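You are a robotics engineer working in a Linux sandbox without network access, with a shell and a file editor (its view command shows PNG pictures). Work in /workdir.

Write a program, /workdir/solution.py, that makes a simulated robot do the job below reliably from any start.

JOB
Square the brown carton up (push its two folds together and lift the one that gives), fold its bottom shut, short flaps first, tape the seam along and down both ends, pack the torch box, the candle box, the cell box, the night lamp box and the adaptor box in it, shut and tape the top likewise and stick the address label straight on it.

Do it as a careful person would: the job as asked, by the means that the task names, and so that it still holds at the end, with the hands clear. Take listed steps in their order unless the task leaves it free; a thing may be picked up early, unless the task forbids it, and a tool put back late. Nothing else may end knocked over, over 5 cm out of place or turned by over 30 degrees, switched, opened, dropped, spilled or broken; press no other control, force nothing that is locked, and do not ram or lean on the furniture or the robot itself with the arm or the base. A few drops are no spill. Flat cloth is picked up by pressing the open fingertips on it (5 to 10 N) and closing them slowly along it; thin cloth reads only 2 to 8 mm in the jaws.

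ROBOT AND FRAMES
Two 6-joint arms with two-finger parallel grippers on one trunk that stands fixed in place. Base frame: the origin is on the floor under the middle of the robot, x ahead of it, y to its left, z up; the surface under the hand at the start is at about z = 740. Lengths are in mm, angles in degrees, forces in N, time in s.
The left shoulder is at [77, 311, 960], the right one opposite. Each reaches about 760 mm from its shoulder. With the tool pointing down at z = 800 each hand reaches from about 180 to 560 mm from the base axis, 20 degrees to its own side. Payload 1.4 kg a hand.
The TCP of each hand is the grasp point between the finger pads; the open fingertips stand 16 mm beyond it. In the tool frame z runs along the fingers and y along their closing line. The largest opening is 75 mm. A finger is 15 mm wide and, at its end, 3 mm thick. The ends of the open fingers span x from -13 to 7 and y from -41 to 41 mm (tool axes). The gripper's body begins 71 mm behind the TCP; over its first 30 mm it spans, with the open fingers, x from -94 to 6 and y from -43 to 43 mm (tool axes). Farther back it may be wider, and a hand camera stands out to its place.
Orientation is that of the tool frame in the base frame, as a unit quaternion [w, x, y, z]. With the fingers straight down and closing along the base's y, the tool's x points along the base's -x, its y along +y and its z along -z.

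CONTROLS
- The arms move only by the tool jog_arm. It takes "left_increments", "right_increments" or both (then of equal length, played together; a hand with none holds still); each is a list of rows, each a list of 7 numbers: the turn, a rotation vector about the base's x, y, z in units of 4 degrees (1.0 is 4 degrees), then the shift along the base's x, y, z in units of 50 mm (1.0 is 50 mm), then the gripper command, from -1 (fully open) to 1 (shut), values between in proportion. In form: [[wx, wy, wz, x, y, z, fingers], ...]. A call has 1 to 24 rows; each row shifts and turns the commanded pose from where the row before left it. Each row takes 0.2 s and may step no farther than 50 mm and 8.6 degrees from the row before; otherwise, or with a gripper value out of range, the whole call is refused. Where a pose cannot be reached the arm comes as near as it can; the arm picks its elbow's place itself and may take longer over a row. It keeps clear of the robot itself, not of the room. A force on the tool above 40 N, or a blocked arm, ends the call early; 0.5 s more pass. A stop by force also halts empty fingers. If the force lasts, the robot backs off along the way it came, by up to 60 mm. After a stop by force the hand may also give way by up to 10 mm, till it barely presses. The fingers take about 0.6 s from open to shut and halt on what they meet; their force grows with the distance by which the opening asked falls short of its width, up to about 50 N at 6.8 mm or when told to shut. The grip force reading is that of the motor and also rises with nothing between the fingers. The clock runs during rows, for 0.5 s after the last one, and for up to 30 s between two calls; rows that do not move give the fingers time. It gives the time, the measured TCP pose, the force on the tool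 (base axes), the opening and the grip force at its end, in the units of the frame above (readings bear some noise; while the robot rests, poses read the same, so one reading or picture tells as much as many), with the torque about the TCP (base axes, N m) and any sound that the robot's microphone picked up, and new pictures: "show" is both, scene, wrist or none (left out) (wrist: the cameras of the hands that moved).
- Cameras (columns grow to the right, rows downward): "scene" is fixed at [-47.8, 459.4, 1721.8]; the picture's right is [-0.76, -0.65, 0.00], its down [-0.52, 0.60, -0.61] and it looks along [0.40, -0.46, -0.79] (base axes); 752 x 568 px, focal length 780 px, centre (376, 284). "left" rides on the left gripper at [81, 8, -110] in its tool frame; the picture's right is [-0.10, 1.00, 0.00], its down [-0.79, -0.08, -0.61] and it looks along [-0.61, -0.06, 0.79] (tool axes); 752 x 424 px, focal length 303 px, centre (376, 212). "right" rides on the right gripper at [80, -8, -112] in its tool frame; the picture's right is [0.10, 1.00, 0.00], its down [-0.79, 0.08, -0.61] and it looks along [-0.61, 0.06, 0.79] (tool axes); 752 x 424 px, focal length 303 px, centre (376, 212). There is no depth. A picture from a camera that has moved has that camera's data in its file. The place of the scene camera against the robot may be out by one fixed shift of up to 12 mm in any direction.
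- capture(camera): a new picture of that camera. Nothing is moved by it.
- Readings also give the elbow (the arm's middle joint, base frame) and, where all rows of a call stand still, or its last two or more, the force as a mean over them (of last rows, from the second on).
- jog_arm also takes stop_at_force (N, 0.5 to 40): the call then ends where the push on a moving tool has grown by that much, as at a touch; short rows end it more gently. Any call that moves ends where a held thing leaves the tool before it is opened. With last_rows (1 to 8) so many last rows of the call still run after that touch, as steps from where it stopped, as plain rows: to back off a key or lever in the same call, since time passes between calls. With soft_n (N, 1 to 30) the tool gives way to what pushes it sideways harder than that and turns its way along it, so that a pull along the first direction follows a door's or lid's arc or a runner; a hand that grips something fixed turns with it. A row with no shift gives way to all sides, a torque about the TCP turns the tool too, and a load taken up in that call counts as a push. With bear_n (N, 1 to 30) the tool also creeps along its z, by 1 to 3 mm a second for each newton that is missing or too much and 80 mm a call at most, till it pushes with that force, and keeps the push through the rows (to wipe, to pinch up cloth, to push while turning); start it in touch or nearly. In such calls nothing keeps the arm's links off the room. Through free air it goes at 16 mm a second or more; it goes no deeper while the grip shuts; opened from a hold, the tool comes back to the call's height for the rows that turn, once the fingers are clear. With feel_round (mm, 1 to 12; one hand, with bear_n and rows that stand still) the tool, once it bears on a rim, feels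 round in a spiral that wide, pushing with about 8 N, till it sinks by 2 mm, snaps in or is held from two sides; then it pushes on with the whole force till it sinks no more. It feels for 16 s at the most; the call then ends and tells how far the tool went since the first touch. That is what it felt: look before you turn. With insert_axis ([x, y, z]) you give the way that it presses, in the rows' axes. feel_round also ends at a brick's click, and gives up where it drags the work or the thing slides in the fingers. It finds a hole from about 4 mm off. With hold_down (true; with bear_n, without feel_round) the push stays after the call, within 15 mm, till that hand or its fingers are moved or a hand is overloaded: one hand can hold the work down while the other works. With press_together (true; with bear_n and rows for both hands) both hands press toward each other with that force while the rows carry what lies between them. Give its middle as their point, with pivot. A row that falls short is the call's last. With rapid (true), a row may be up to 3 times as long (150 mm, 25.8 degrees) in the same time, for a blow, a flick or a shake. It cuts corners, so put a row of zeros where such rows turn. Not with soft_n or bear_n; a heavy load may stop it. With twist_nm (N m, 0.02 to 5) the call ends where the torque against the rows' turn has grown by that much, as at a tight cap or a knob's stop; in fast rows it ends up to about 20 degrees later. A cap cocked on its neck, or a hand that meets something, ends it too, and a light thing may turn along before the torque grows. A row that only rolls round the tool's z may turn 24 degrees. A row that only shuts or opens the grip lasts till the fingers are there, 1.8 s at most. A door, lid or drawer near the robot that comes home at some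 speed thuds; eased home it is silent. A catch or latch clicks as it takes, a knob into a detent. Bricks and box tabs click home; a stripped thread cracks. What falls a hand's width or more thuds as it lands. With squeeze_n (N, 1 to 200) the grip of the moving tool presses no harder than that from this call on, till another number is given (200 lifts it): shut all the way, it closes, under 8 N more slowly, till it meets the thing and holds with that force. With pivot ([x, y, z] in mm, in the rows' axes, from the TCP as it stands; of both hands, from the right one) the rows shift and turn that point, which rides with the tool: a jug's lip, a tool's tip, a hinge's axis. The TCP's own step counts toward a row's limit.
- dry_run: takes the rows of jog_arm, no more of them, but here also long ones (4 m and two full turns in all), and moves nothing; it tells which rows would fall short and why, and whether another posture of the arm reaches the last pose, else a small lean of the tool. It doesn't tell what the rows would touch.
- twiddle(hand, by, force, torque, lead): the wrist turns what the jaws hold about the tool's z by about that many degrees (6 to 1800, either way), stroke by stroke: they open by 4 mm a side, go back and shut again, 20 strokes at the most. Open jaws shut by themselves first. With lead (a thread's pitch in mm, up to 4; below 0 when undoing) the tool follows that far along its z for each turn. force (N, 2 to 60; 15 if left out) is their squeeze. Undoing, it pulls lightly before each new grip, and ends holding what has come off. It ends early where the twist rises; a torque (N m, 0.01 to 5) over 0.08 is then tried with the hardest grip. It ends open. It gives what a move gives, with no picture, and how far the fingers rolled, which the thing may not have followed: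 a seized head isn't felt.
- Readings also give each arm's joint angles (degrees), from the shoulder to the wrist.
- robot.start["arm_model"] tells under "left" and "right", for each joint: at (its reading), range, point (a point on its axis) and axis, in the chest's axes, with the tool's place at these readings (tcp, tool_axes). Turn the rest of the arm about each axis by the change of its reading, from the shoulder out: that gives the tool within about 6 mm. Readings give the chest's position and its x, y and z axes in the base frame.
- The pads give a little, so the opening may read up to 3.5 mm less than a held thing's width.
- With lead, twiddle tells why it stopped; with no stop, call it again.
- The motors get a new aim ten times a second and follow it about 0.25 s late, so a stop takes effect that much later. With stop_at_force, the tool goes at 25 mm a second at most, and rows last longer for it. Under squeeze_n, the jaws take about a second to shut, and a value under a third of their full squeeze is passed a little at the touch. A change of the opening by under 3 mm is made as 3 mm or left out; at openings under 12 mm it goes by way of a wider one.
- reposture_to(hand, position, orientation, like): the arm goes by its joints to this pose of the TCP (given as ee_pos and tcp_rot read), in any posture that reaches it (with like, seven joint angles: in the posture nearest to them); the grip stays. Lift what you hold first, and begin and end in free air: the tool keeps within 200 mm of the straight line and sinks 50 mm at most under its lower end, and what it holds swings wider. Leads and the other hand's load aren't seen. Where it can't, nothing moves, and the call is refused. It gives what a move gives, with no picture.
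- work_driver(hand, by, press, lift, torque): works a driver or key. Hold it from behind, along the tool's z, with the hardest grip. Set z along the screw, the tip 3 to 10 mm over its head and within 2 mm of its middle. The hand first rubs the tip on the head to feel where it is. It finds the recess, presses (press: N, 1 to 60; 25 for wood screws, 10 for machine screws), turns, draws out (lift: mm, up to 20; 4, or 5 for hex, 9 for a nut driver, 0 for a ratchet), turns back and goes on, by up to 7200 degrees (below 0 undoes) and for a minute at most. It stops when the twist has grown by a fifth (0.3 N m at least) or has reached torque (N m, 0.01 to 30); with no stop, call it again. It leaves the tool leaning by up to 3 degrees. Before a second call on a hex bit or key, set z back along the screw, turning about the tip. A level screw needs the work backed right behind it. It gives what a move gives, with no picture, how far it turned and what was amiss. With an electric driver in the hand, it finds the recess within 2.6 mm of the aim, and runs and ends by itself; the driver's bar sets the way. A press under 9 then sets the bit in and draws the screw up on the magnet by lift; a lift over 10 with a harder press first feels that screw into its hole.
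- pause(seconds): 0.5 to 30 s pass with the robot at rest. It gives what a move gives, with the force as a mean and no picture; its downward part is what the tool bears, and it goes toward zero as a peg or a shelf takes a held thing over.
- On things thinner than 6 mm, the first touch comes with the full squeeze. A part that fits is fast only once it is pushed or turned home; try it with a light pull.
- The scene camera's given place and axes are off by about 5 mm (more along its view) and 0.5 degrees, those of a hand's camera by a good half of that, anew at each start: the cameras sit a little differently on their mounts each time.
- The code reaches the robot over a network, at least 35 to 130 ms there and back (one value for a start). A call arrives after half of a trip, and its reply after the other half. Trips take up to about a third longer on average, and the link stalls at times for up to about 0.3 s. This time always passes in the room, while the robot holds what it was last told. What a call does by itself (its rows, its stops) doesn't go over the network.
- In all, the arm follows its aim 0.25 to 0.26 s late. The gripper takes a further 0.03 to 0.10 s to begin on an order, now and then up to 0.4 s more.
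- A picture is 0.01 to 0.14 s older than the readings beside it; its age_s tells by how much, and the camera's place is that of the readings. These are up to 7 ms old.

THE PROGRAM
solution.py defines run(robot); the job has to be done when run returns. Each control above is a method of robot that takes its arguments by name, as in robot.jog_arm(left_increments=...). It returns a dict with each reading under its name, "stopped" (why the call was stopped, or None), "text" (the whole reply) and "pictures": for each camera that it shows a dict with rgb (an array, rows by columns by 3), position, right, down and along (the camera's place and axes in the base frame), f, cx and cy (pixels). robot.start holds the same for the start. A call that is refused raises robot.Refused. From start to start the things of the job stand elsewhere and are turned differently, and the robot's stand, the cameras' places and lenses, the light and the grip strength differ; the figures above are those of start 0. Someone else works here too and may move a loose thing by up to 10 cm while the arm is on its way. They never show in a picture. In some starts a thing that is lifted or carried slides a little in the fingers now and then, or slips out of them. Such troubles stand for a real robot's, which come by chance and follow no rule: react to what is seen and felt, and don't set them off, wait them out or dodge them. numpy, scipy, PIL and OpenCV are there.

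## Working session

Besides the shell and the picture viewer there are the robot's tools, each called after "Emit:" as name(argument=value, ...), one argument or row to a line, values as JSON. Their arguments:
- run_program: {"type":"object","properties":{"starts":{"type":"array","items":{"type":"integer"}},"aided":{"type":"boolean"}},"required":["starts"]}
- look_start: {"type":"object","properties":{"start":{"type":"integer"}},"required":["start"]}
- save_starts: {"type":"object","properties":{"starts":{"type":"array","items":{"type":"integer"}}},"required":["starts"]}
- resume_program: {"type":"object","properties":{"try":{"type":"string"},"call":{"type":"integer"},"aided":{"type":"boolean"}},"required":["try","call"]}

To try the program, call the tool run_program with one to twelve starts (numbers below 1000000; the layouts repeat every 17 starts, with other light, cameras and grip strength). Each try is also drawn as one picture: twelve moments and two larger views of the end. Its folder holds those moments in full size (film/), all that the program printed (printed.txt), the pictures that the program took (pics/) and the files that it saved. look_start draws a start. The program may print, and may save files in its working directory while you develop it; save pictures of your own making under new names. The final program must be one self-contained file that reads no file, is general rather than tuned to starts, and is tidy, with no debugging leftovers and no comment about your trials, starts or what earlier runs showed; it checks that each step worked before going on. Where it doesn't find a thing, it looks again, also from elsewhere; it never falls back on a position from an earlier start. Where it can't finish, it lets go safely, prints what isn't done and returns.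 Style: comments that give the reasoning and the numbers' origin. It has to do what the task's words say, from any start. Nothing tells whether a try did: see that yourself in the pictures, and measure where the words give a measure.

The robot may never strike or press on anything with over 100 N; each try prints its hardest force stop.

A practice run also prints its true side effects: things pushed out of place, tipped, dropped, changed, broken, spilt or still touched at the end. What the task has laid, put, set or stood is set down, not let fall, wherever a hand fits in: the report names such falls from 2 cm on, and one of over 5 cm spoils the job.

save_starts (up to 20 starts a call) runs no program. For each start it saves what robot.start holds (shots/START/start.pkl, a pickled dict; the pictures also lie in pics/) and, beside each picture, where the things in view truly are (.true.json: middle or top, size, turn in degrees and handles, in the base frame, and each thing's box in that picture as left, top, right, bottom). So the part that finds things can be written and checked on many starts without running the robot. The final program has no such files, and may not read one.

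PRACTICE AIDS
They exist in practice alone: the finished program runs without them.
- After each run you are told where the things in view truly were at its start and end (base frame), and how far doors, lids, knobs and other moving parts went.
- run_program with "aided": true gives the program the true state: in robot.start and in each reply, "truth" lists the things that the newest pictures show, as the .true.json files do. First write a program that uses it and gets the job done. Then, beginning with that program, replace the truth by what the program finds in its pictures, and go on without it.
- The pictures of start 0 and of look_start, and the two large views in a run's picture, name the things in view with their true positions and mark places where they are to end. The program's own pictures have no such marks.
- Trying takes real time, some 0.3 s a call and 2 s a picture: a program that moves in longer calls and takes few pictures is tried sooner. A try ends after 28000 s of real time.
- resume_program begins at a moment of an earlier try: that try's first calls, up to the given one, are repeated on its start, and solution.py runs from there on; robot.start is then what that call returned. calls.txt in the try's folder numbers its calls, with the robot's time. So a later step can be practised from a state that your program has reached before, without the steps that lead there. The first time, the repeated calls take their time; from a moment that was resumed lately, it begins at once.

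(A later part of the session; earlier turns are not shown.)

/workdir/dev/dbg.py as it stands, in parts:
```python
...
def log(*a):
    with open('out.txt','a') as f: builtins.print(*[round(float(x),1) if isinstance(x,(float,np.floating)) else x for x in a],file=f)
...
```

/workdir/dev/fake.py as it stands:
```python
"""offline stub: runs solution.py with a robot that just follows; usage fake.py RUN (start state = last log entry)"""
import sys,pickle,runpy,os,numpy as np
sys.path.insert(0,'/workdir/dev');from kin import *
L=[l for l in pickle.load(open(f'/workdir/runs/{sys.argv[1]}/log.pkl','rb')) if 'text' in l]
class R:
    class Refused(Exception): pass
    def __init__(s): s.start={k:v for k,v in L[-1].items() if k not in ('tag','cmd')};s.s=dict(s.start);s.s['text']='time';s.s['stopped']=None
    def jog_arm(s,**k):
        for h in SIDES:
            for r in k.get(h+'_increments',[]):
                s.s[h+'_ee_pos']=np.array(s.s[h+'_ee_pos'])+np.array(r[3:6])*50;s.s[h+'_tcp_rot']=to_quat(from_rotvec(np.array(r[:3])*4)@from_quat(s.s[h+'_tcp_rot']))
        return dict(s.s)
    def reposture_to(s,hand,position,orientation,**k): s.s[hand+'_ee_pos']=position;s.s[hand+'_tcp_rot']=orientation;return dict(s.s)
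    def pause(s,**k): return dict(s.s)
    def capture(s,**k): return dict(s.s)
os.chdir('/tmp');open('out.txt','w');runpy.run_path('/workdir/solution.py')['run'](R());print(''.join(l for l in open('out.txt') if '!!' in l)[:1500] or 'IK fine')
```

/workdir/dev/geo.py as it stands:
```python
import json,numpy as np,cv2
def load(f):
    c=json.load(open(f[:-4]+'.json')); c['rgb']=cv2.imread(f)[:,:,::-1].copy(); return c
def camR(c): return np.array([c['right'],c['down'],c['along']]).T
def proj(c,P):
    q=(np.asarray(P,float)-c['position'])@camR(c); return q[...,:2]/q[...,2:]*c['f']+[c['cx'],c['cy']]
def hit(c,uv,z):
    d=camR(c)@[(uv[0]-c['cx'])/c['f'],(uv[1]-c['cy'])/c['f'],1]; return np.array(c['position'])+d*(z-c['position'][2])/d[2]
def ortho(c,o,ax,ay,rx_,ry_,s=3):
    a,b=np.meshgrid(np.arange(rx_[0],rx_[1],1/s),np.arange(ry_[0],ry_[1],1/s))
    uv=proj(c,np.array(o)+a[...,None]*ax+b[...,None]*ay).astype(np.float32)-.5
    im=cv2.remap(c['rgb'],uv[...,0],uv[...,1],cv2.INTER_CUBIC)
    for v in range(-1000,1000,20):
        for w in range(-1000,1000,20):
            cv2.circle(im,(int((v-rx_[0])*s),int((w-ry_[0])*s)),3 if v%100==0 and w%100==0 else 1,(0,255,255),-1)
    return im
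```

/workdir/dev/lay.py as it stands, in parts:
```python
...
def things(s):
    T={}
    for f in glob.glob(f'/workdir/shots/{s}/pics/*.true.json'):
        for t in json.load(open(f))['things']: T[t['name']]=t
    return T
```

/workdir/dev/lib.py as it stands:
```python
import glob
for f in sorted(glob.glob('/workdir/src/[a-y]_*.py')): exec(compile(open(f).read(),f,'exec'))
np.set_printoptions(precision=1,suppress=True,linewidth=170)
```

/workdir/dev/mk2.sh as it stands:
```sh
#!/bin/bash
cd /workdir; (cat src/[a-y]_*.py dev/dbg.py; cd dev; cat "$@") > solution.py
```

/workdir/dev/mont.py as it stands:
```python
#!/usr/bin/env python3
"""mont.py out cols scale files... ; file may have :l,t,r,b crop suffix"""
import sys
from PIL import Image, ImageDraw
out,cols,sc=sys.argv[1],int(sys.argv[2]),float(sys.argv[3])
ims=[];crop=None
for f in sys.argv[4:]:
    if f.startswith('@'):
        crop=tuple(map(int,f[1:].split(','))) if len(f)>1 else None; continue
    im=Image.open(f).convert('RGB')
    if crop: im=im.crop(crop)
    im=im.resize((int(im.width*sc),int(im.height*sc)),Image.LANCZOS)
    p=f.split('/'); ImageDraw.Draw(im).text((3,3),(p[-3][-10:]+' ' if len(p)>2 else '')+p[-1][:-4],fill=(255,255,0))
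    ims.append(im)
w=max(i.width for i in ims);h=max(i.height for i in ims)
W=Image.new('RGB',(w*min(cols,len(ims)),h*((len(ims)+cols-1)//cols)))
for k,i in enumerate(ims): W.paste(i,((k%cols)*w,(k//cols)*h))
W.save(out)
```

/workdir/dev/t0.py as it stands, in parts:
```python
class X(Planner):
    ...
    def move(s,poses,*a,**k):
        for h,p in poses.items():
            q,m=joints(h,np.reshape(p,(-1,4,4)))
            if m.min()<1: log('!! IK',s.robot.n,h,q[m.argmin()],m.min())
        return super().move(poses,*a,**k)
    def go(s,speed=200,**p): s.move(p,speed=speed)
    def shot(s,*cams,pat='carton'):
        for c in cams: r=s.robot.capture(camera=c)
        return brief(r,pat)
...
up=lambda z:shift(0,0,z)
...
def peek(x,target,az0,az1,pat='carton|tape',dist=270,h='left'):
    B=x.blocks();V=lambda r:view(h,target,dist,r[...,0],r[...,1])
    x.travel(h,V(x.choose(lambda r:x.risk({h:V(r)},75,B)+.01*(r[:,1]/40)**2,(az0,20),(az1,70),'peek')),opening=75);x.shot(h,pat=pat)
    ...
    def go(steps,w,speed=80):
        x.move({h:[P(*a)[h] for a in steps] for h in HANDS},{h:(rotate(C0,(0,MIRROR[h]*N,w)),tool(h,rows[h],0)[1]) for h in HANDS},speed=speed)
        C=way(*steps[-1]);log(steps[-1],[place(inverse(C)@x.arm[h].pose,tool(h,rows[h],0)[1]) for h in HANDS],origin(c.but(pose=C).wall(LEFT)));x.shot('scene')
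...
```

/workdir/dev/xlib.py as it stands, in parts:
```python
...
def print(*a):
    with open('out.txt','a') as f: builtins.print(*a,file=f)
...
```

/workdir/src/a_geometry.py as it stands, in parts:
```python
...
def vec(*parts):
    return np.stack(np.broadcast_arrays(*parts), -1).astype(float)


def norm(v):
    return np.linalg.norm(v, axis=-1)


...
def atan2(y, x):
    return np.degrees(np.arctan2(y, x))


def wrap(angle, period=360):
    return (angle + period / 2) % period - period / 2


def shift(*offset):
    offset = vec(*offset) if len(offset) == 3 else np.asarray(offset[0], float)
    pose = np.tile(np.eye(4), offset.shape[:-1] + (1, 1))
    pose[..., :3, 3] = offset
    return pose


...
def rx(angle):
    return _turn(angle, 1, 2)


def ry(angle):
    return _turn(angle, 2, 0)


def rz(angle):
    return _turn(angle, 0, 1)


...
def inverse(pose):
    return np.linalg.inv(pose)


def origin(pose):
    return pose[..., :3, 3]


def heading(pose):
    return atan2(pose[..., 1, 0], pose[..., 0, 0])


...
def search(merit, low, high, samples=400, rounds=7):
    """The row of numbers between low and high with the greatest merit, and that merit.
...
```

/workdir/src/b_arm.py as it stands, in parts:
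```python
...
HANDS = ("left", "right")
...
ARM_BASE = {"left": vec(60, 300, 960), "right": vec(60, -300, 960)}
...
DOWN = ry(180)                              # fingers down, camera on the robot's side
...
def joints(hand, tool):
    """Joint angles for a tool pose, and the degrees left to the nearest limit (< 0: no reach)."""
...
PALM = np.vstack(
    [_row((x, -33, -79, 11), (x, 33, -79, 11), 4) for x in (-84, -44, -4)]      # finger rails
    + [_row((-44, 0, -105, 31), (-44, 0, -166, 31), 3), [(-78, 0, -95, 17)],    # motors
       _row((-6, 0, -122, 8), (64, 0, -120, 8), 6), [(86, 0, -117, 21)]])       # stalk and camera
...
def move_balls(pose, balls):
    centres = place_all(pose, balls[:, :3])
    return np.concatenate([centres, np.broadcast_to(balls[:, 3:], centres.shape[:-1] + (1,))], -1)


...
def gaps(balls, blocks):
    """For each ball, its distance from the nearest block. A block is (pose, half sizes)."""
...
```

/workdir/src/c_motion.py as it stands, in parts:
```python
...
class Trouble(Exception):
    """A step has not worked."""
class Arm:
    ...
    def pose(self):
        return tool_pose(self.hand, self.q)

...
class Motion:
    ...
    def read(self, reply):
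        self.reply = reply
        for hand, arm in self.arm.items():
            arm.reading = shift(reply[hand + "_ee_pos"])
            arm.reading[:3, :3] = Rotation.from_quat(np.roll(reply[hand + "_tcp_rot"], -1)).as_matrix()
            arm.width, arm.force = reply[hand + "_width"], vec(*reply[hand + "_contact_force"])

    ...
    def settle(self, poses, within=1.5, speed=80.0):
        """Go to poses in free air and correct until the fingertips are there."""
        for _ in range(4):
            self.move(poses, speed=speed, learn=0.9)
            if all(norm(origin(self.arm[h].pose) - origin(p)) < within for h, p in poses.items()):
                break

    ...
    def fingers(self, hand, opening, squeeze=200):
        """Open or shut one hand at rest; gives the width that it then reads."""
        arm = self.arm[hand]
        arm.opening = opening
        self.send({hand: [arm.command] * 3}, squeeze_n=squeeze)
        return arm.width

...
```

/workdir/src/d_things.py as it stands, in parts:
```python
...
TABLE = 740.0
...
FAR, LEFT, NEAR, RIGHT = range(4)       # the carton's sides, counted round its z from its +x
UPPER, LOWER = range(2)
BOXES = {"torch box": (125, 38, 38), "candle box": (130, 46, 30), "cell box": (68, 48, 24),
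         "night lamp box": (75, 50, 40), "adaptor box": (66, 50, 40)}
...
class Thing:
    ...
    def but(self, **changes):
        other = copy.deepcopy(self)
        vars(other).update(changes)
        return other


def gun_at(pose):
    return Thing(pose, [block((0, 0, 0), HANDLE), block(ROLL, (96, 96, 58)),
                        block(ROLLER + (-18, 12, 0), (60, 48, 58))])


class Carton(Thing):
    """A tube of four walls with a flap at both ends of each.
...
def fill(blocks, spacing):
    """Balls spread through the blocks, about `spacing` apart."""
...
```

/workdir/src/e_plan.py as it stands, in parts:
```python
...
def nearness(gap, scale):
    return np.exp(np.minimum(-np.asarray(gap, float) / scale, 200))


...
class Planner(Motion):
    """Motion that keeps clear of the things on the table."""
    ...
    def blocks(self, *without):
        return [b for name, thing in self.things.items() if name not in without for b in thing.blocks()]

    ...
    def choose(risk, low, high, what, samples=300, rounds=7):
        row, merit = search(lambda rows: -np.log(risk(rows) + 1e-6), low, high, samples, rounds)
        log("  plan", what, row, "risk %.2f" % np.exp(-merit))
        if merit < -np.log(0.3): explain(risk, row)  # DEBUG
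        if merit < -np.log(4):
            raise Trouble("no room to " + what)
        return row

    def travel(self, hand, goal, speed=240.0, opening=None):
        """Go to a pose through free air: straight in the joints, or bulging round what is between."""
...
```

View /tmp/m.png

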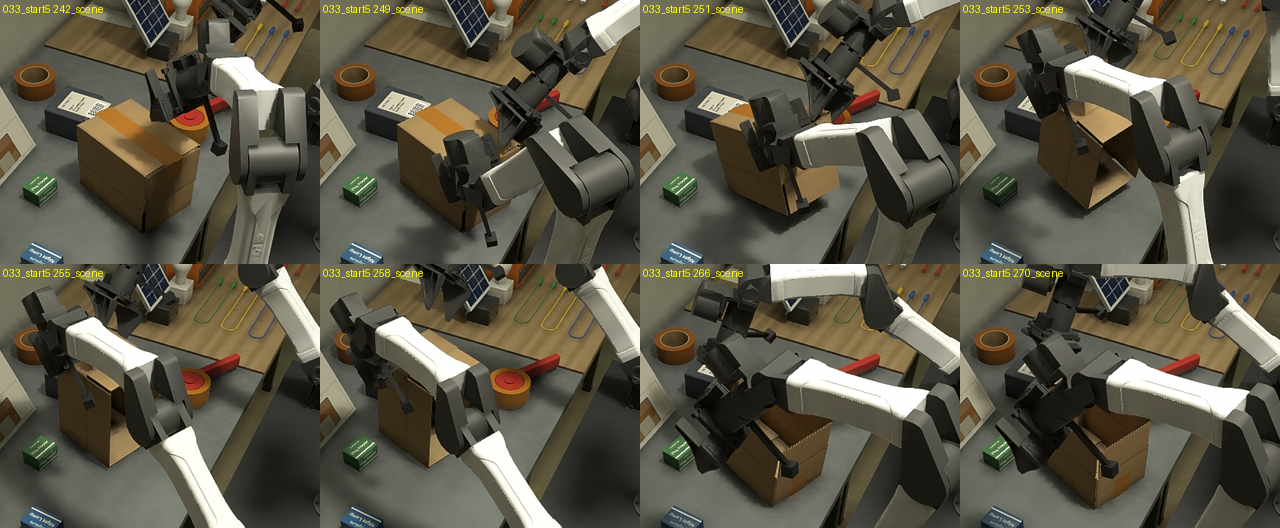

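```bash
cd /workdir
cat dev/lay.py; python - <<'E'
import sys;sys.path.insert(0,'/workdir/dev')
exec(open('/workdir/dev/lib.py').read())
import json,glob
for s in range(17):
    T={}
    for f in glob.glob(f'/workdir/shots/{s}/**/*.true.json',recursive=True):
        d=json.load(open(f));d=d if isinstance(d,list) else d.get('things',d)
        for t in d: T[t['name']]=t
    o=[]
    for n in BOXES:
        if n not in T: o.append(n[:3]+'?');continue
        t=T[n];p=np.array(t['centre'][:2])-(60,300);o.append(f"{n[:3]}({t['centre'][0]:.0f},{t['centre'][1]:.0f})r{norm(p):.0f}/{wrap(t['yaw']-atan2(p[1],p[0]),180):.0f}")
    f=lambda n:(f"{T[n]['centre'][0]:.0f},{T[n]['centre'][1]:.0f},{T[n]['yaw']+90:.0f}" if n in T else '?')
    print(s,'C',f('brown carton'),'L',f('address label'),*o)
E
```

```text
import json,glob,numpy as np
def things(s):
    T={}
    for f in glob.glob(f'/workdir/shots/{s}/pics/*.true.json'):
        for t in json.load(open(f))['things']: T[t['name']]=t
    return T
0 C 357,-87,-8 L 618,-350,16 tor(278,232)r228/3 can(258,123)r266/20 cel(394,113)r383/67 nig(498,177)r455/13 ada(508,80)r499/-89
1 C 285,-4,-1 L 503,-177,-15 tor(236,354)r184/-40 can(294,196)r256/16 cel(460,220)r408/30 nig(463,332)r404/17 ada(513,43)r521/50
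2 C 425,-13,1 L 654,-234,-18 tor(395,249)r339/12 can(575,169)r531/-53 cel(408,336)r350/14 nig(394,169)r359/-53 ada(639,-28)r665/-76
3 C 467,-10,8 L 659,-273,-14 tor(336,298)r276/4 can(330,175)r298/-41 cel(512,279)r452/-48 nig(647,275)r588/-74 ada(643,174)r596/-48
4 C 379,41,-13 L 538,-218,-12 tor(344,352)r289/-59 can(366,217)r317/8 cel(452,317)r392/82 nig(585,126)r553/-35 ada(523,226)r469/-64
5 C 410,35,0 L 630,-210,0 tor(402,399)r356/-24 can(284,288)r224/-84 cel(648,256)r590/-17 nig(490,240)r434/4 ada(606,55)r598/-76
6 C 321,-77,-10 L 560,-283,-17 tor(348,267)r290/30 can(276,131)r274/-24 cel(535,255)r477/-54 nig(479,121)r456/40 ada(550,-137)r657/-62
7 C 459,-157,1 L 688,-383,-12 tor(555,4)r577/28 can(373,42)r406/14 cel(548,123)r519/-8 nig(455,157)r420/-82 ada(703,127)r666/-76
8 C 432,21,-29 L 601,-161,5 tor(354,309)r294/-48 can(325,206)r281/18 cel(480,302)r420/12 nig(574,205)r523/15 ada(624,298)r564/-56
9 C 360,-115,0 L 580,-360,0 tor(267,222)r221/-84 can(271,74)r309/-61 cel(409,175)r371/79 nig(531,195)r483/-39 ada(480,59)r484/70
10 C 377,-76,6 L 677,-293,12 tor(500,255)r442/-16 can(376,134)r357/12 cel(605,89)r584/85 nig(671,216)r617/24 ada(597,-139)r694/27
11 C 460,-15,0 L 680,-260,0 tor(384,353)r328/33 can(386,142)r362/41 cel(592,301)r532/76 nig(641,46)r634/61 ada(696,241)r639/-72
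12 C 410,35,0 L 630,-210,0 tor(343,399)r300/-83 can(605,250)r547/-37 cel(471,354)r415/11 nig(302,205)r260/-80 ada(663,0)r674/-53
13 C 467,-44,-1 L 648,-293,7 tor(662,233)r606/-15 can(392,127)r374/43 cel(527,170)r485/-20 nig(673,-106)r735/78 ada(666,48)r656/-60
14 C 402,-146,14 L 704,-354,-8 tor(368,253)r312/-56 can(340,99)r345/-72 cel(467,59)r473/-75 nig(583,125)r552/-45 ada(621,-159)r725/3
15 C 377,-132,24 L 650,-359,7 tor(413,134)r390/26 can(378,43)r409/44 cel(525,52)r527/-59 nig(578,183)r531/-35 ada(612,-37)r647/86
16 C 510,-115,0 L 730,-360,0 tor(398,259)r340/41 can(586,135)r551/-57 cel(710,148)r668/-18 nig(556,259)r498/8 ada(691,-37)r715/-73
```

```bash
cd /workdir && cat > dev/fs2.py <<'E'
exec(open('dev/lib.py').read());exec(open('dev/lay.py').read())
np.set_printoptions(precision=0,suppress=True,linewidth=200)
x=Planner.__new__(Planner)
for s in range(17):
    T=things(s)
    for n,sz in BOXES.items():
        t=T[n];P=shift(t['centre'])@rz(t['yaw']);r0=norm(origin(P)[:2]-(60,300))
        if r0<520: continue
        o=[]
        for turn in (0,90) if sz[0]<70 else (0,):
          for h in HANDS:
            d=origin(P)-ARM_BASE[h];Q=P@rz(turn);Q=Q@rz(180*(Q[:2,0]@d[:2]<0));L=sz[turn>0]
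            for mis in (0.1,10,20,30):
                tool=lambda r:Q@shift(r[...,0],0,sz[2]/2-r[...,1])@rz(r[...,3])@rx(r[...,4])@ry(-r[...,2])@DOWN@shift(0,0,-16)
                def risk(r):
                    q,sp=joints(h,tool(r));b=move_balls(tool(r),PALM[-1:])
                    return nearness(sp-2,2)+nearness(b[...,0,2]-21-TABLE-2,3)
                r,m=search(lambda r:-np.log(risk(r)+1e-6),(max(-L/2+28,-25),12,0,-mis,-8),(10,sz[2]-8,60,mis,8),300,7)
                if m>0.7: o.append(f'{h[0]}{turn}:{mis:.0f}');break
        if 'l0:0' not in o: print(s,n,round(r0),*o)
E
time python dev/fs2.py
```

```text
2 adaptor box 665 l0:30 r0:0 l90:0 r90:0
5 adaptor box 598 l0:10 r0:0 l90:0 r90:0
6 adaptor box 657 l0:10 r0:0 l90:0 r90:0
7 adaptor box 666 l0:30 l90:0
10 cell box 584 l0:10 r0:0 l90:0 r90:20
11 adaptor box 639 l0:10 l90:0
12 adaptor box 674 l0:10 r0:30 l90:0 r90:0
13 night lamp box 735 r0:0
13 adaptor box 656 l0:10 r0:30 l90:0 r90:0
15 adaptor box 647 l0:30 r0:0 l90:0 r90:0
16 adaptor box 715 r0:10 l90:0 r90:0
real	0m1.556s
user	0m1.431s
sys	0m0.073s
```

```bash
cd /workdir
cat dev/cal1.py dev/cal3.py | cut -c1-220; ls runs/005_start6/pics/*.png | wc -l; python dev/mont.py /tmp/m.png 5 0.34 $(ls runs/005_start9/pics/*right.png | head -15)
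```

```text
import sys,glob,pickle,json
from geo import *; from kin import *
from scipy.optimize import least_squares
from scipy.ndimage import map_coordinates
from scipy.sparse import lil_matrix
np.set_printoptions(precision=2,suppress=True,linewidth=170)
run=sys.argv[1]
L=[l for l in pickle.load(open(run+'/log.pkl','rb'))]
s=int(run.split('start')[1])
t=json.load(open(f'../shots/{s%17}/pics/000_scene.true.json'))['things'][0]
c0=np.array([*t['centre'][:2],740.]);A=rz(t['yaw']+90)
views=[]
for f in sorted(glob.glob(run+'/pics/*t.png')):
    if '/000_' in f: continue
    c=load(f);h='left' if 'left' in f else 'right'
    l=min(L,key=lambda l:np.linalg.norm(np.array(l[h+'_ee_pos'])+from_quat(l[h+'_tcp_rot'])@[81,-8*SIGN[h],-111]-c['position']))
    c.update(h=h,l=l,file=f,R=Rotation.from_matrix(camR(c)).as_matrix(),p=np.array(c['position']));views.append(c)
mask=np.ones((424,752),np.uint8)
cv2.fillPoly(mask,[np.array([(300,150),(320,165),(320,300),(435,300),(435,150),(465,140),(640,315),(560,424),(190,424),(125,320)])],0)
def segs():
    o=[]
    for sg in(1,-1):
        o+=[((sg*122,104,7.5),(sg*122,-34,11),(sg,0)),((sg*126,-46,12),(sg*126,-254,13),(sg,0))]
        o+=[((sg*55,106,7.5),(sg*118,106,7.5),(0,1)),((sg*58,-257,13),(sg*122,-257,13),(0,-1))]
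    o+=[((-44,110,7.5),(44,110,7.5),(0,1)),((-46,-260,13),(46,-260,13),(0,-1))]
    P=[];N=[]
    for a,b,n in o:
        k=int(np.linalg.norm(np.subtract(a,b))/6)
        P+=list(np.linspace(a,b,k));N+=[[*n,0]]*k
    return c0+np.array(P)@A.T,np.array(N)@A.T
P,N=segs()
def pr(c,x,P):
    q=(P-c['p']-x[3:])@(from_rotvec(x[:3])@c['R']); return q[:,:2]/np.maximum(q[:,2:],1)*c['f']+[c['cx']-.5,c['cy']-.5]
for c in views:
    im=c['rgb'].astype(np.float32); g=cv2.GaussianBlur((im[...,0]-im[...,2])/(im.sum(2)+200),(0,0),.8)
    x=np.zeros(6)
    for rng in(35,25,15,8,5,3):
        uv=pr(c,x,P);tt=pr(c,x,P+np.cross(N,[0,0,1]))-uv;n=tt[:,::-1]*[1,-1];n/=np.linalg.norm(n,axis=1)[:,None]
        n*=np.sign(((pr(c,x,P+N)-uv)*n).sum(1))[:,None]
        ts=np.arange(-rng,rng+.01,.25);S=uv[:,None]+ts[None,:,None]*n[:,None]
        v=lambda S:map_coordinates(g,[S[...,1],S[...,0]],order=1,mode='nearest')
        d=(v(S-n[:,None])-v(S+n[:,None]))*map_coordinates(mask,[S[...,1],S[...,0]],order=0)*(v(S-3*n[:,None])>.09)
        k=d.argmax(1);ok=d.max(1)>.025;E=S[np.arange(len(k)),k]
        r=least_squares(lambda x:np.r_[((pr(c,x,P[ok])-E[ok])*n[ok]).sum(1),x[:3]/3*rng/8,x[3:]/6*rng/8],x,loss='cauchy',f_scale=rng/5);x=r.x
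    c.update(x=x,EP=P[ok],E=E[ok],En=n[ok])
sift=cv2.SIFT_create(contrastThreshold=.015,enable_precise_upscale=True)
for c in views:
    k,d=sift.detectAndCompute(cv2.cvtColor(c['rgb'],cv2.COLOR_RGB2GRAY),mask);c['k']=np.array([[(p.pt[0]+.5-c['cx'])/c['f'],(p.pt[1]+.5-c['cy'])/c['f'],1] for p in k]);c['d']=d
def epi(a,xa,b,xb,ka,kb):
    ra=ka@(from_rotvec(xa[:3])@a['R']).T;rb=kb@(from_rotvec(xb[:3])@b['R']).T;t=unit(a['p']+xa[3:]-b['p']-xb[3:])
    na=np.cross(t,ra);nb=np.cross(t,rb)
    return 303*(na*rb).sum(1)/np.sqrt((na**2).sum(1)+(nb**2).sum(1))
pairs=[]
for i,a in enumerate(views):
    for j,b in enumerate(views[:i]):
        m=np.array([(p.queryIdx,p.trainIdx) for p,q in cv2.BFMatcher().knnMatch(a['d'],b['d'],k=2) if p.distance<.72*q.distance])
        if len(m)<8: continue
        ka,kb=a['k'][m[:,0]],b['k'][m[:,1]];ok=abs(epi(a,a['x'],b,b['x'],ka,kb))<6
        if ok.sum()>8: pairs.append((i,j,ka[ok][::2],kb[ok][::2]))
def res(X):
    X=X.reshape(-1,6)
    return [((pr(c,x,c['EP'])-c['E'])*c['En']).sum(1)*.5 for c,x in zip(views,X)]+[epi(views[i],X[i],views[j],X[j],a,b) for i,j,a,b in pairs]
X=np.concatenate([c['x'] for c in views]);rr=res(X);S=lil_matrix((sum(map(len,rr)),len(X)));o=0
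for r,ids in zip(rr,[(i,) for i in range(len(views))]+[p[:2] for p in pairs]):
    for i in ids:S[o:o+len(r),6*i:6*i+6]=1
    o+=len(r)
r=least_squares(lambda X:np.concatenate(res(X)),X,jac_sparsity=S,loss='soft_l1',f_scale=.4,x_scale='jac',max_nfev=25)
print(len(pairs),np.median(abs(r.fun)))
out=[]
for c,x in zip(views,r.x.reshape(-1,6)):
    h=c['h'];l=c['l'];out.append(dict(h=h,x=x,R=c['R'],p=c['p'],l=l,n=len(c['E']),file=c['file']))
pickle.dump(out,open(run+'/cal.pkl','wb'))
import sys,pickle,json
from kin import *
from scipy.optimize import least_squares
np.set_printoptions(precision=2,suppress=True,linewidth=170)
def torques(h,q):
    p,R,(s,e,w,c)=fk(h,q,True); g=np.array([0,0,-9.81e-3]); ay=rz(SIGN[h]*q[0])[:,1]
    ms=[(1.4,(s+e)/2),(1.0,(e+w)/2),(.45,(w+c)/2),(.4,c+R[:,2]*20),(.7,c+R[:,2]*70)]
    M=lambda o,k:sum(np.cross(x-o,m*g) for m,x in ms[k:])
    a5=-SIGN[h]*np.cross(unit(c-w),ay)
    return np.array([0,M(s,0)@ay,M(e,1)@ay,M(w,2)@ay,M(c,3)@a5,0])
for run in sys.argv[1:]:
  O=pickle.load(open(run+'/cal.pkl','rb'))
  for h in SIDES:
    V=[o for o in O if o['h']==h]
    for o in V:
        l=o['l'];p=np.array(l[h+'_ee_pos']);R=from_quat(l[h+'_tcp_rot']);o['q']=ik(h,p,R)[0];o['cR']=R.T@o['R'];o['cp']=R.T@(o['p']-p);o['tau']=torques(h,o['q'])
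        o['Rt']=from_rotvec(o['x'][:3])@o['R'];o['pt']=o['p']+o['x'][3:]
        d=np.array([[a,b,1] for a in(-.9,0,.9) for b in(-.6,0,.3)]);dw=d@o['Rt'].T;o['d']=d;o['P']=o['pt']+dw*np.clip(abs((750-o['pt'][2])/dw[:,2:]),0,600)
    def res(x,pri=True):
        r=[]
        for o in V:
            p,R=fk(h,o['q']+x[:6]+np.r_[0,x[12:16],0]*o['tau']);q=(o['P']-p-R@(o['cp']+x[9:12]))@(R@from_rotvec(x[6:9])@o['cR'])
            r.append(((q[:,:2]/q[:,2:]-o['d'][:,:2])*303).ravel()/2)
        if not pri: return np.array(r)*2
        return np.r_[np.concatenate(r),x[:6]/2,x[6:9]/.3,x[9:12]/2,x[12:]/[.3,.3,1,1]]
    x=least_squares(res,np.zeros(16)).x
    print(run[-7:],h[0],'off',x[:6],'cam',x[6:12],'sag',x[12:],'rms px',np.sqrt((res(x,False)**2).mean()).round(2),'mean dq',x[:6]+np.r_[0,x[12:16],0]*np.mean([o['tau'] for o in V],0))
print(V[0]['tau'],V[0]['cp'],V[0]['cR'])
36
```

View /tmp/m.png

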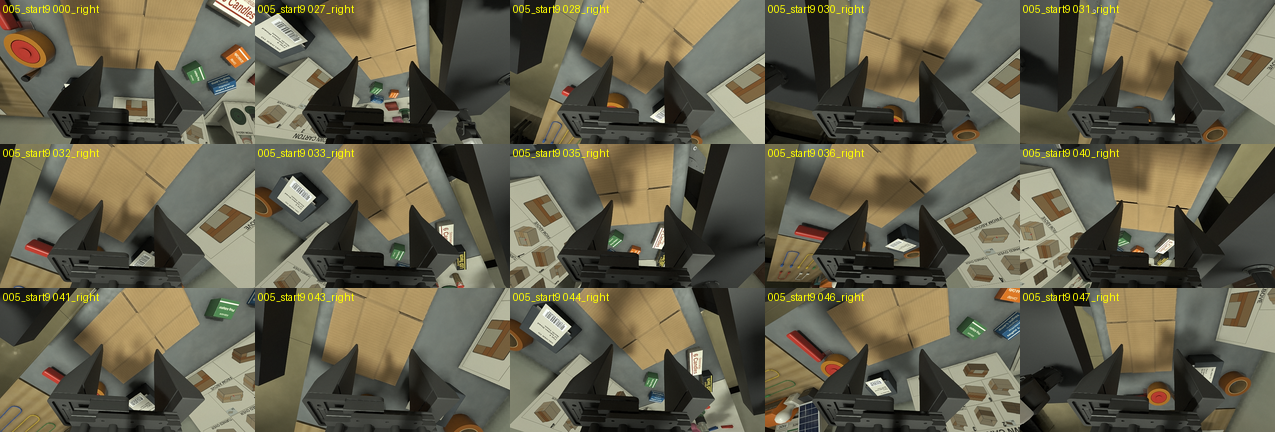

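```bash
cd /workdir && cat >> dev/t0.py <<'E'
SLOTS=dict(zip(BOXES,((38,-35,0),(37,32,0),(-4,31,30),(10,-31,38),(70,31,30))))
def grip(size,r): return shift(r[...,0],0,size[2]/2-min(20,size[2]-8))@ry(-r[...,1])@DOWN@shift(0,0,-16)
def facing(h,P,turn=0):
    Q=P@rz(turn);return Q@rz(180*(Q[:2,0]@(origin(P)-ARM_BASE[h])[:2]<0))
def pick(x,h,n,T,g):
    a=x.arm[h];x.travel(h,up(15)@T@shift(0,0,-40),opening=75);x.settle({h:T});log(n,'width',x.fingers(h,0,10),x.fingers(h,0,10));t=x.things.pop(n)
    a.load=fill(t.but(pose=inverse(g)).blocks(),30);x.go(80,**{h:up(15)@T@shift(0,0,-30)});log(a.force,x.reply[h+'_moment']);return t
def drop(x,h,n,t,T,g,w):
    a=x.arm[h];x.settle({h:up(8)@T});x.move({h:up(-1)@T},speed=30);x.fingers(h,w,10);a.load=None;t.pose=T@inverse(g);x.things[n]=t
def sync(x,n,*cams):
    T=x.shot(*cams,pat=n)
    if n in T: x.things[n].pose=shift(T[n]['centre'])@rz(T[n]['yaw'])
def stage(x,n,h='left',turn=0):
    t=x.things[n];sz=BOXES[n];O=x.blocks(n);Q=facing(h,t.pose,turn);bl=fill(t.but(pose=np.eye(4)).blocks(),30)
    G=lambda r:rz(turn)@grip(sz,r);D=lambda r:shift(r[...,2],r[...,3],TABLE+sz[2]/2)@rz(r[...,4])
    def risk(r):
        z=0*r[:,0]
        return x.risk({h:Q@grip(sz,r)},75,O)+x.risk({h:D(r)@G(r)},75,O)+nearness(gaps(move_balls(D(r),bl),O).min(-1),6)+sum(x.risk({'left':D(r)@grip(sz,vec(z,l))},75,O,alone=True) for l in (0,30))+.01*(r[:,0]/10)**2
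    r=x.choose(risk,(-10,0,290,100,-90),(10,55,520,380,90),'stage',600)
    pick(x,h,n,Q@grip(sz,r),G(r));T=D(r)@G(r);x.travel(h,up(45)@T);drop(x,h,n,t,T,G(r),75);x.go(**{h:up(45)@T});log(origin(t.pose),heading(t.pose));sync(x,n,h)
def pack(x,n,again=True):
    h='left';t=x.things[n];sz=BOXES[n];O=x.blocks(n);Q=facing(h,t.pose);c=x.things['carton'];s,b,z=SLOTS[n];w=sz[1]+7;bl=fill(t.but(pose=np.eye(4)).blocks(),30)
    D=lambda r,u=0:c.pose@shift(s+r[...,3]*u**2,b*(1-.5*u),-44+z+sz[2]/2+(195-z)*u)@rx(r[...,2]*np.sign(b))@ry(-r[...,4]*u**2)
    def risk(r):
        g=grip(sz,r)
        return x.risk({h:Q@g},75,O)+np.max([x.risk({h:D(r,u)@g},w,O)+nearness(gaps(move_balls(D(r,u),bl),c.blocks()).min(-1),3)*(u>0) for u in (0,.25,.5,.75,1)],0)+.05*((r[:,0]-5)/15)**2+.03*(r[:,2]/8)**2
    try:
        r=x.choose(risk,(-12,-10,0,-40,-10),(22,40,12,40,30),'pack '+n)
        if risk(r[None])[0]>1 and again: raise Trouble()
    except Trouble:
        stage(x,n,turn=90*(n=='adaptor box'));return pack(x,n,False)
    g=grip(sz,r);pick(x,h,n,Q@g,g);x.travel(h,D(r,1)@g,180);x.move({h:[D(r,u)@g for u in (.75,.5,.25)]},speed=100,learn=.8)
    drop(x,h,n,t,D(r)@g,g,w);x.shot(h,pat=n);log(origin(t.pose));x.move({h:[D(r,u)@g for u in (.25,.5,.75,.95)]},speed=150);x.shot(h,pat='box|carton')
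E
cat > dev/e28.py <<'E'
def run(robot):
    x = X(robot);L,R=x.arm['left'],x.arm['right']
    c=x.things['carton']=Carton(shift(413,-19.5,792.5)@rz(-24),92);c.flaps[LOWER]=90
    c.corner=92
    x.things['gun']=gun_at(shift(338,-441,769)@rz(60))
    x.travel('right',shift(330,-400,1000)@ry(-30)@DOWN,opening=75)
    for n in BOXES: pack(x,n)
    x.travel('left',shift(400,300,1020)@ry(-40)@DOWN,opening=75);peek(x,origin(c.pose),0,90,h='right',dist=330,pat='box');x.shot('scene')
E
dev/mk2.sh t0.py e28.py; time python dev/fake.py 033_start5 2>&1 | tail -2; grep -E 'plan [ps]|why' /tmp/out.txt
```

```text
Still running in the background as job /tmp/bash_jobs.1000/9588dcf8ffda (pid 5783).
```

```bash
kill -- -$(cat /tmp/bash_jobs.1000/9588dcf8ffda/pid) 2>/dev/null; cd /workdir; grep -E 'plan [ps]|why' /tmp/out.txt | head -16
```

```text
  plan pack torch box [ 21.7  29.3   8.1 -24.1  -3.2] risk 0.44
     why | | finger4 palm8 | joint-3 | palm7 | | | | | | |
  plan pack candle box [ 22.   29.1   8.3 -40.   -4.4] risk 0.57
     why | | finger3 palm9 | joint1 | palm7 | joint5 | palm6 | | | | |
  plan pack cell box [ -1.4  23.7   9.4 -27.6  22.7] risk 2.58
     why | | palm-3 | | palm4 | | | | | | |
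  plan stage [  0.   29.9 423.7 380.   71.4] risk 0.00
  plan pack cell box [ -1.4  23.7   9.4 -27.6  22.7] risk 2.58
     why | | palm-3 | | palm4 | | | | | | |
  plan pack night lamp box [-5.3  1.4 10.  -6.3 28.8] risk 0.18
  plan pack adaptor box [ 3.  40.   9.2  5.9 28.2] risk 2400.38
     why | joint-23 | finger-3 | joint1 | | joint0 | palm8 | joint-1 | | joint-2 | |
  plan stage [  6.3  29.6 463.9 380.  -24.8] risk 0.03
  plan pack adaptor box [ 3.  40.   9.2  5.9 28.2] risk 2400.38
     why | joint-23 | finger-3 | joint1 | | joint0 | palm8 | joint-1 | | joint-2 | |
  plan stage [  6.3  29.6 463.9 380.  -24.8] risk 0.03
```

```bash
cd /workdir && sed -i "s/if k not in ('tag','cmd')/if k not in ('tag','cmd','truth')/" dev/fake.py && python - <<'E'
s=open('/workdir/dev/t0.py').read()
s=s.replace("if risk(r[None])[0]>1 and again: raise Trouble()\n    except Trouble:\n","if risk(r[None])[0]>.6 and again: raise Trouble()\n    except Trouble:\n        if not again: raise\n").replace("(10,55,520,380,90)","(10,55,480,340,40)")
open('/workdir/dev/t0.py','w').write(s)
E
dev/mk2.sh t0.py e28.py; time timeout 200 python dev/fake.py 033_start5 2>&1 | tail -2; grep -E 'plan [ps]|why' /tmp/out.txt
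```

```text
IK fine
  plan pack torch box [ 21.7  29.3   8.1 -24.1  -3.2] risk 0.44
     why | | finger4 palm8 | joint-3 | palm7 | | | | | | |
  plan pack candle box [ 22.   29.1   8.3 -40.   -4.4] risk 0.57
     why | | finger3 palm9 | joint1 | palm7 | joint5 | palm6 | | | | |
  plan pack cell box [ -1.4  23.7   9.4 -27.6  22.7] risk 2.58
     why | | palm-3 | | palm4 | | | | | | |
  plan stage [ -0.1  30.9 358.4 336.3 -66.7] risk 0.00
  plan pack cell box [ 17.2   4.2  10.3 -32.9  24.3] risk 0.37
     why | | palm7 | | | | | | | | |
  plan pack night lamp box [-1.1  3.  10.   9.3 20.2] risk 0.18
  plan pack adaptor box [ 3.  40.   9.2  5.9 28.2] risk 2400.38
     why | joint-23 | finger-3 | joint1 | | joint0 | palm8 | joint-1 | | joint-2 | |
  plan stage [  6.4  29.6 449.5 228.  -73.5] risk 0.03
  plan pack adaptor box [ 11.9  39.9   7.5 -40.   19.7] risk 0.80
     why | | finger1 | joint1 | finger5 | joint3 | palm7 | | palm9 | | |
  plan peek [76.8 20. ] risk 0.00
real	0m7.823s
user	0m7.455s
sys	0m0.441s
```

Emit:
resume_program(
  try="033_start5",
  call=222,
  aided=true,
)

```text
start 5: the program ran to its end; ended at 545 s after 112 calls; force stops 0; side effects: none; picture: runs/034_start5/film.png
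truly, at the start (base frame, mm): brown carton middle [410.0, 35.0, 742.0], turned -90.0 degrees; torch box middle [402.0, 399.0, 759.0], turned -8.0 degrees; brown carton inside top [365.0, 35.0, 818.0], turned -90.0 degrees; candle box middle [284.0, 288.0, 755.0], turned 93.0 degrees; cell box middle [648.0, 256.0, 752.0], turned -21.0 degrees; night lamp box middle [490.0, 240.0, 760.0], turned -4.0 degrees; adaptor box middle [606.0, 55.0, 760.0], turned -100.0 degrees; address label middle [630.0, -210.0, 815.0], turned -90.0 degrees; brown carton back bottom flap middle [321.0, -115.0, 751.0], turned to 0.0 degrees (shut 90.0, open 0.0); brown carton front bottom flap middle [321.0, 35.0, 742.0], turned to 0.0 degrees (shut 90.0, open 0.0); brown carton left bottom flap middle [325.0, 70.0, 748.0], turned to 0.0 degrees (shut 90.0, open 0.0); brown carton back wall middle [410.0, -115.0, 751.0], turned to 178.0 degrees (shut 90.0, open 0.0); brown carton left wall middle [410.0, 70.0, 748.0], turned to 2.0 degrees (shut 90.0, open 0.0); brown carton back top flap middle [499.0, -115.0, 751.0], turned to 0.0 degrees (shut 90.0, open 0.0); brown carton front top flap middle [499.0, 35.0, 742.0], turned to 0.0 degrees (shut 90.0, open 0.0); brown carton left top flap middle [495.0, 70.0, 748.0], turned to 0.0 degrees (shut 90.0, open 0.0)
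truly, at the end (base frame, mm): brown carton middle [443.0, 49.0, 792.0], turned -24.0 degrees; torch box middle [433.0, -70.0, 766.0], turned -17.0 degrees; night lamp box middle [405.0, -54.0, 804.0], turned -23.0 degrees; address label middle [630.0, -210.0, 815.0], turned -90.0 degrees; brown carton back top flap middle [385.0, -92.0, 881.0], turned to 0.7 degrees (shut 90.0, open 0.0); brown carton back wall middle [385.0, -93.0, 792.0], turned to 92.0 degrees (shut 90.0, open 0.0); brown carton right top flap middle [515.0, -67.0, 877.0], turned to 1.5 degrees (shut 90.0, open 0.0); red tape gun middle [373.0, -353.0, 769.0], turned 60.0 degrees; brown carton back bottom flap middle [400.0, -58.0, 742.0], turned to 90.3 degrees (shut 90.0, open 0.0); brown carton right wall middle [516.0, -68.0, 792.0], turned to 88.0 degrees (shut 90.0, open 0.0); brown carton left top flap middle [312.0, 24.0, 877.0], turned to -0.1 degrees (shut 90.0, open 0.0); brown carton left wall middle [312.0, 24.0, 792.0], turned to 88.0 degrees (shut 90.0, open 0.0); brown carton front top flap middle [443.0, 49.0, 881.0], turned to 0.6 degrees (shut 90.0, open 0.0); label feeder middle [656.0, -210.0, 777.0], turned -90.0 degrees; leaking battery middle [375.0, 530.0, 771.0], turned -90.0 degrees; scrap tray middle [525.0, 515.0, 755.0], turned -93.0 degrees
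truly, parts that move: brown carton back bottom flap turns from 90 (shut) to 0 (open) degrees: 0 at the start, 0 to 90.4 on the way, 90.3 at the end; brown carton front bottom flap turns from 90 (shut) to 0 (open) degrees: 0 at the start, 0 to 90.2 on the way, 90.1 at the end; brown carton left bottom flap turns from 90 (shut) to 0 (open) degrees: 0 at the start, 0 to 90 on the way, 90 at the end; brown carton back wall turns from 90 (shut) to 0 (open) degrees: 178 at the start, 92 to 178 on the way, 92 at the end; brown carton left wall turns from 90 (shut) to 0 (open) degrees: 2 at the start, 2 to 88 on the way, 88 at the end; brown carton back top flap turns from 90 (shut) to 0 (open) degrees: 0 at the start, 0 to 1 on the way, 0.7 at the end; brown carton front top flap turns from 90 (shut) to 0 (open) degrees: 0 at the start, 0 to 1.3 on the way, 0.6 at the end; brown carton left top flap turns from 90 (shut) to 0 (open) degrees: 0 at the start, -0.1 to 0.8 on the way, -0.1 at the end
```

```bash
cd /workdir && cut -c1-330 runs/034_start5/out.txt | grep -v -E 'plan|why' | sed -E 's/ [a-z]{2,3}=[-0-9.]+//g'; python dev/mont.py /tmp/m.png 4 0.45 $(ls runs/034_start5/pics/[1-9]*.png | tail -12)
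```

```text
torch box width 37.6 37.6
[ 3.2  0.8 -2.7] [0.05, -0.01, 0.01]
   T torch box:[433, -71, 766] yaw -19.0 tilt 0
[433.5 -66.9 767.5]
   T adaptor box:[606, 55, 760] yaw -100.0 tilt 0 brown carton:[443, 49, 792] yaw -24.0 tilt 90 candle box:[284, 288, 755] yaw 93.0 tilt 0 cell box:[648, 256, 752] yaw -21.0 tilt 0 night lamp box:[490, 240, 760] yaw -4.0 tilt 0 torch box:[433, -70, 766] yaw -17.0 
candle box width 46.0 46.0
[ 0.3 -1.2 -3. ] [-0.06, -0.04, -0.01]
   T candle box:[457, -8, 762] yaw 156.0 tilt 3
[459.8  -5.3 763.5]
   T adaptor box:[606, 55, 760] yaw -100.0 tilt 0 brown carton:[443, 49, 792] yaw -24.0 tilt 90 candle box:[457, -8, 762] yaw 156.0 tilt 3 cell box:[648, 256, 752] yaw -21.0 tilt 0 night lamp box:[490, 240, 760] yaw -4.0 tilt 0 torch box:[433, -70, 766] yaw -17.0 tilt 3
cell box width 48.0 48.0
[ 6.5  0.6 -2.9] [0.02, -0.02, 0.0]
[358.4 336.3 752. ] -66.7
   T cell box:[360, 337, 752] yaw -67.0 tilt 0
cell box width 48.0 48.0
[ 0.5 -0.5 -3.1] [0.03, -0.03, 0.02]
   T cell box:[418, 11, 787] yaw -24.0 tilt 3
[422.   10.4 790.5]
   T adaptor box:[606, 55, 760] yaw -100.0 tilt 0 brown carton:[443, 49, 792] yaw -24.0 tilt 90 candle box:[457, -7, 762] yaw 156.0 tilt 3 cell box:[418, 11, 787] yaw -24.0 tilt 3 night lamp box:[490, 240, 760] yaw -4.0 tilt 0 torch box:[433, -70, 766] yaw -17.0 tilt 3
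night lamp box width 49.3 49.3
[ 0.2  0.3 -2.2] [0.01, -0.03, -0.01]
   T night lamp box:[405, -53, 804] yaw -23.0 tilt 3
[409.5 -51.9 806.5]
   T adaptor box:[606, 55, 760] yaw -100.0 tilt 0 brown carton:[443, 49, 792] yaw -24.0 tilt 90 candle box:[457, -7, 762] yaw 156.0 tilt 3 cell box:[418, 11, 787] yaw -24.0 tilt 3 night lamp box:[405, -54, 804] yaw -23.0 tilt 3 torch box:[433, -70, 766] yaw -17.0 tilt 3
adaptor box width 65.0 65.0
[ 2.6 -1.1 -1.1] [-0.05, -0.01, -0.06]
[449.5 228.  760. ] -73.5
   T adaptor box:[456, 229, 760] yaw -73.0 tilt 0
adaptor box width 49.1 49.1
[ 0.2 -1.5 -1.6] [0.02, -0.08, 0.0]
   T adaptor box:[490, -24, 799] yaw -24.0 tilt 3
[489.6 -19.7 798.5]
   T adaptor box:[490, -24, 799] yaw -24.0 tilt 3 brown carton:[443, 49, 792] yaw -24.0 tilt 90 candle box:[456, -7, 762] yaw 157.0 tilt 3 cell box:[418, 11, 787] yaw -24.0 tilt 3 night lamp box:[405, -54, 804] yaw -23.0 tilt 3 torch box:[433, -70, 766] yaw -17.0 tilt 3
   T adaptor box:[490, -24, 799] yaw -24.0 tilt 3 candle box:[456, -7, 762] yaw 157.0 tilt 3 cell box:[418, 11, 787] yaw -24.0 tilt 3 night lamp box:[405, -54, 804] yaw -23.0 tilt 3 torch box:[433, -70, 766] yaw -17.0 tilt 3
   T brown carton:[443, 49, 792] yaw -24.0 tilt 90
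```

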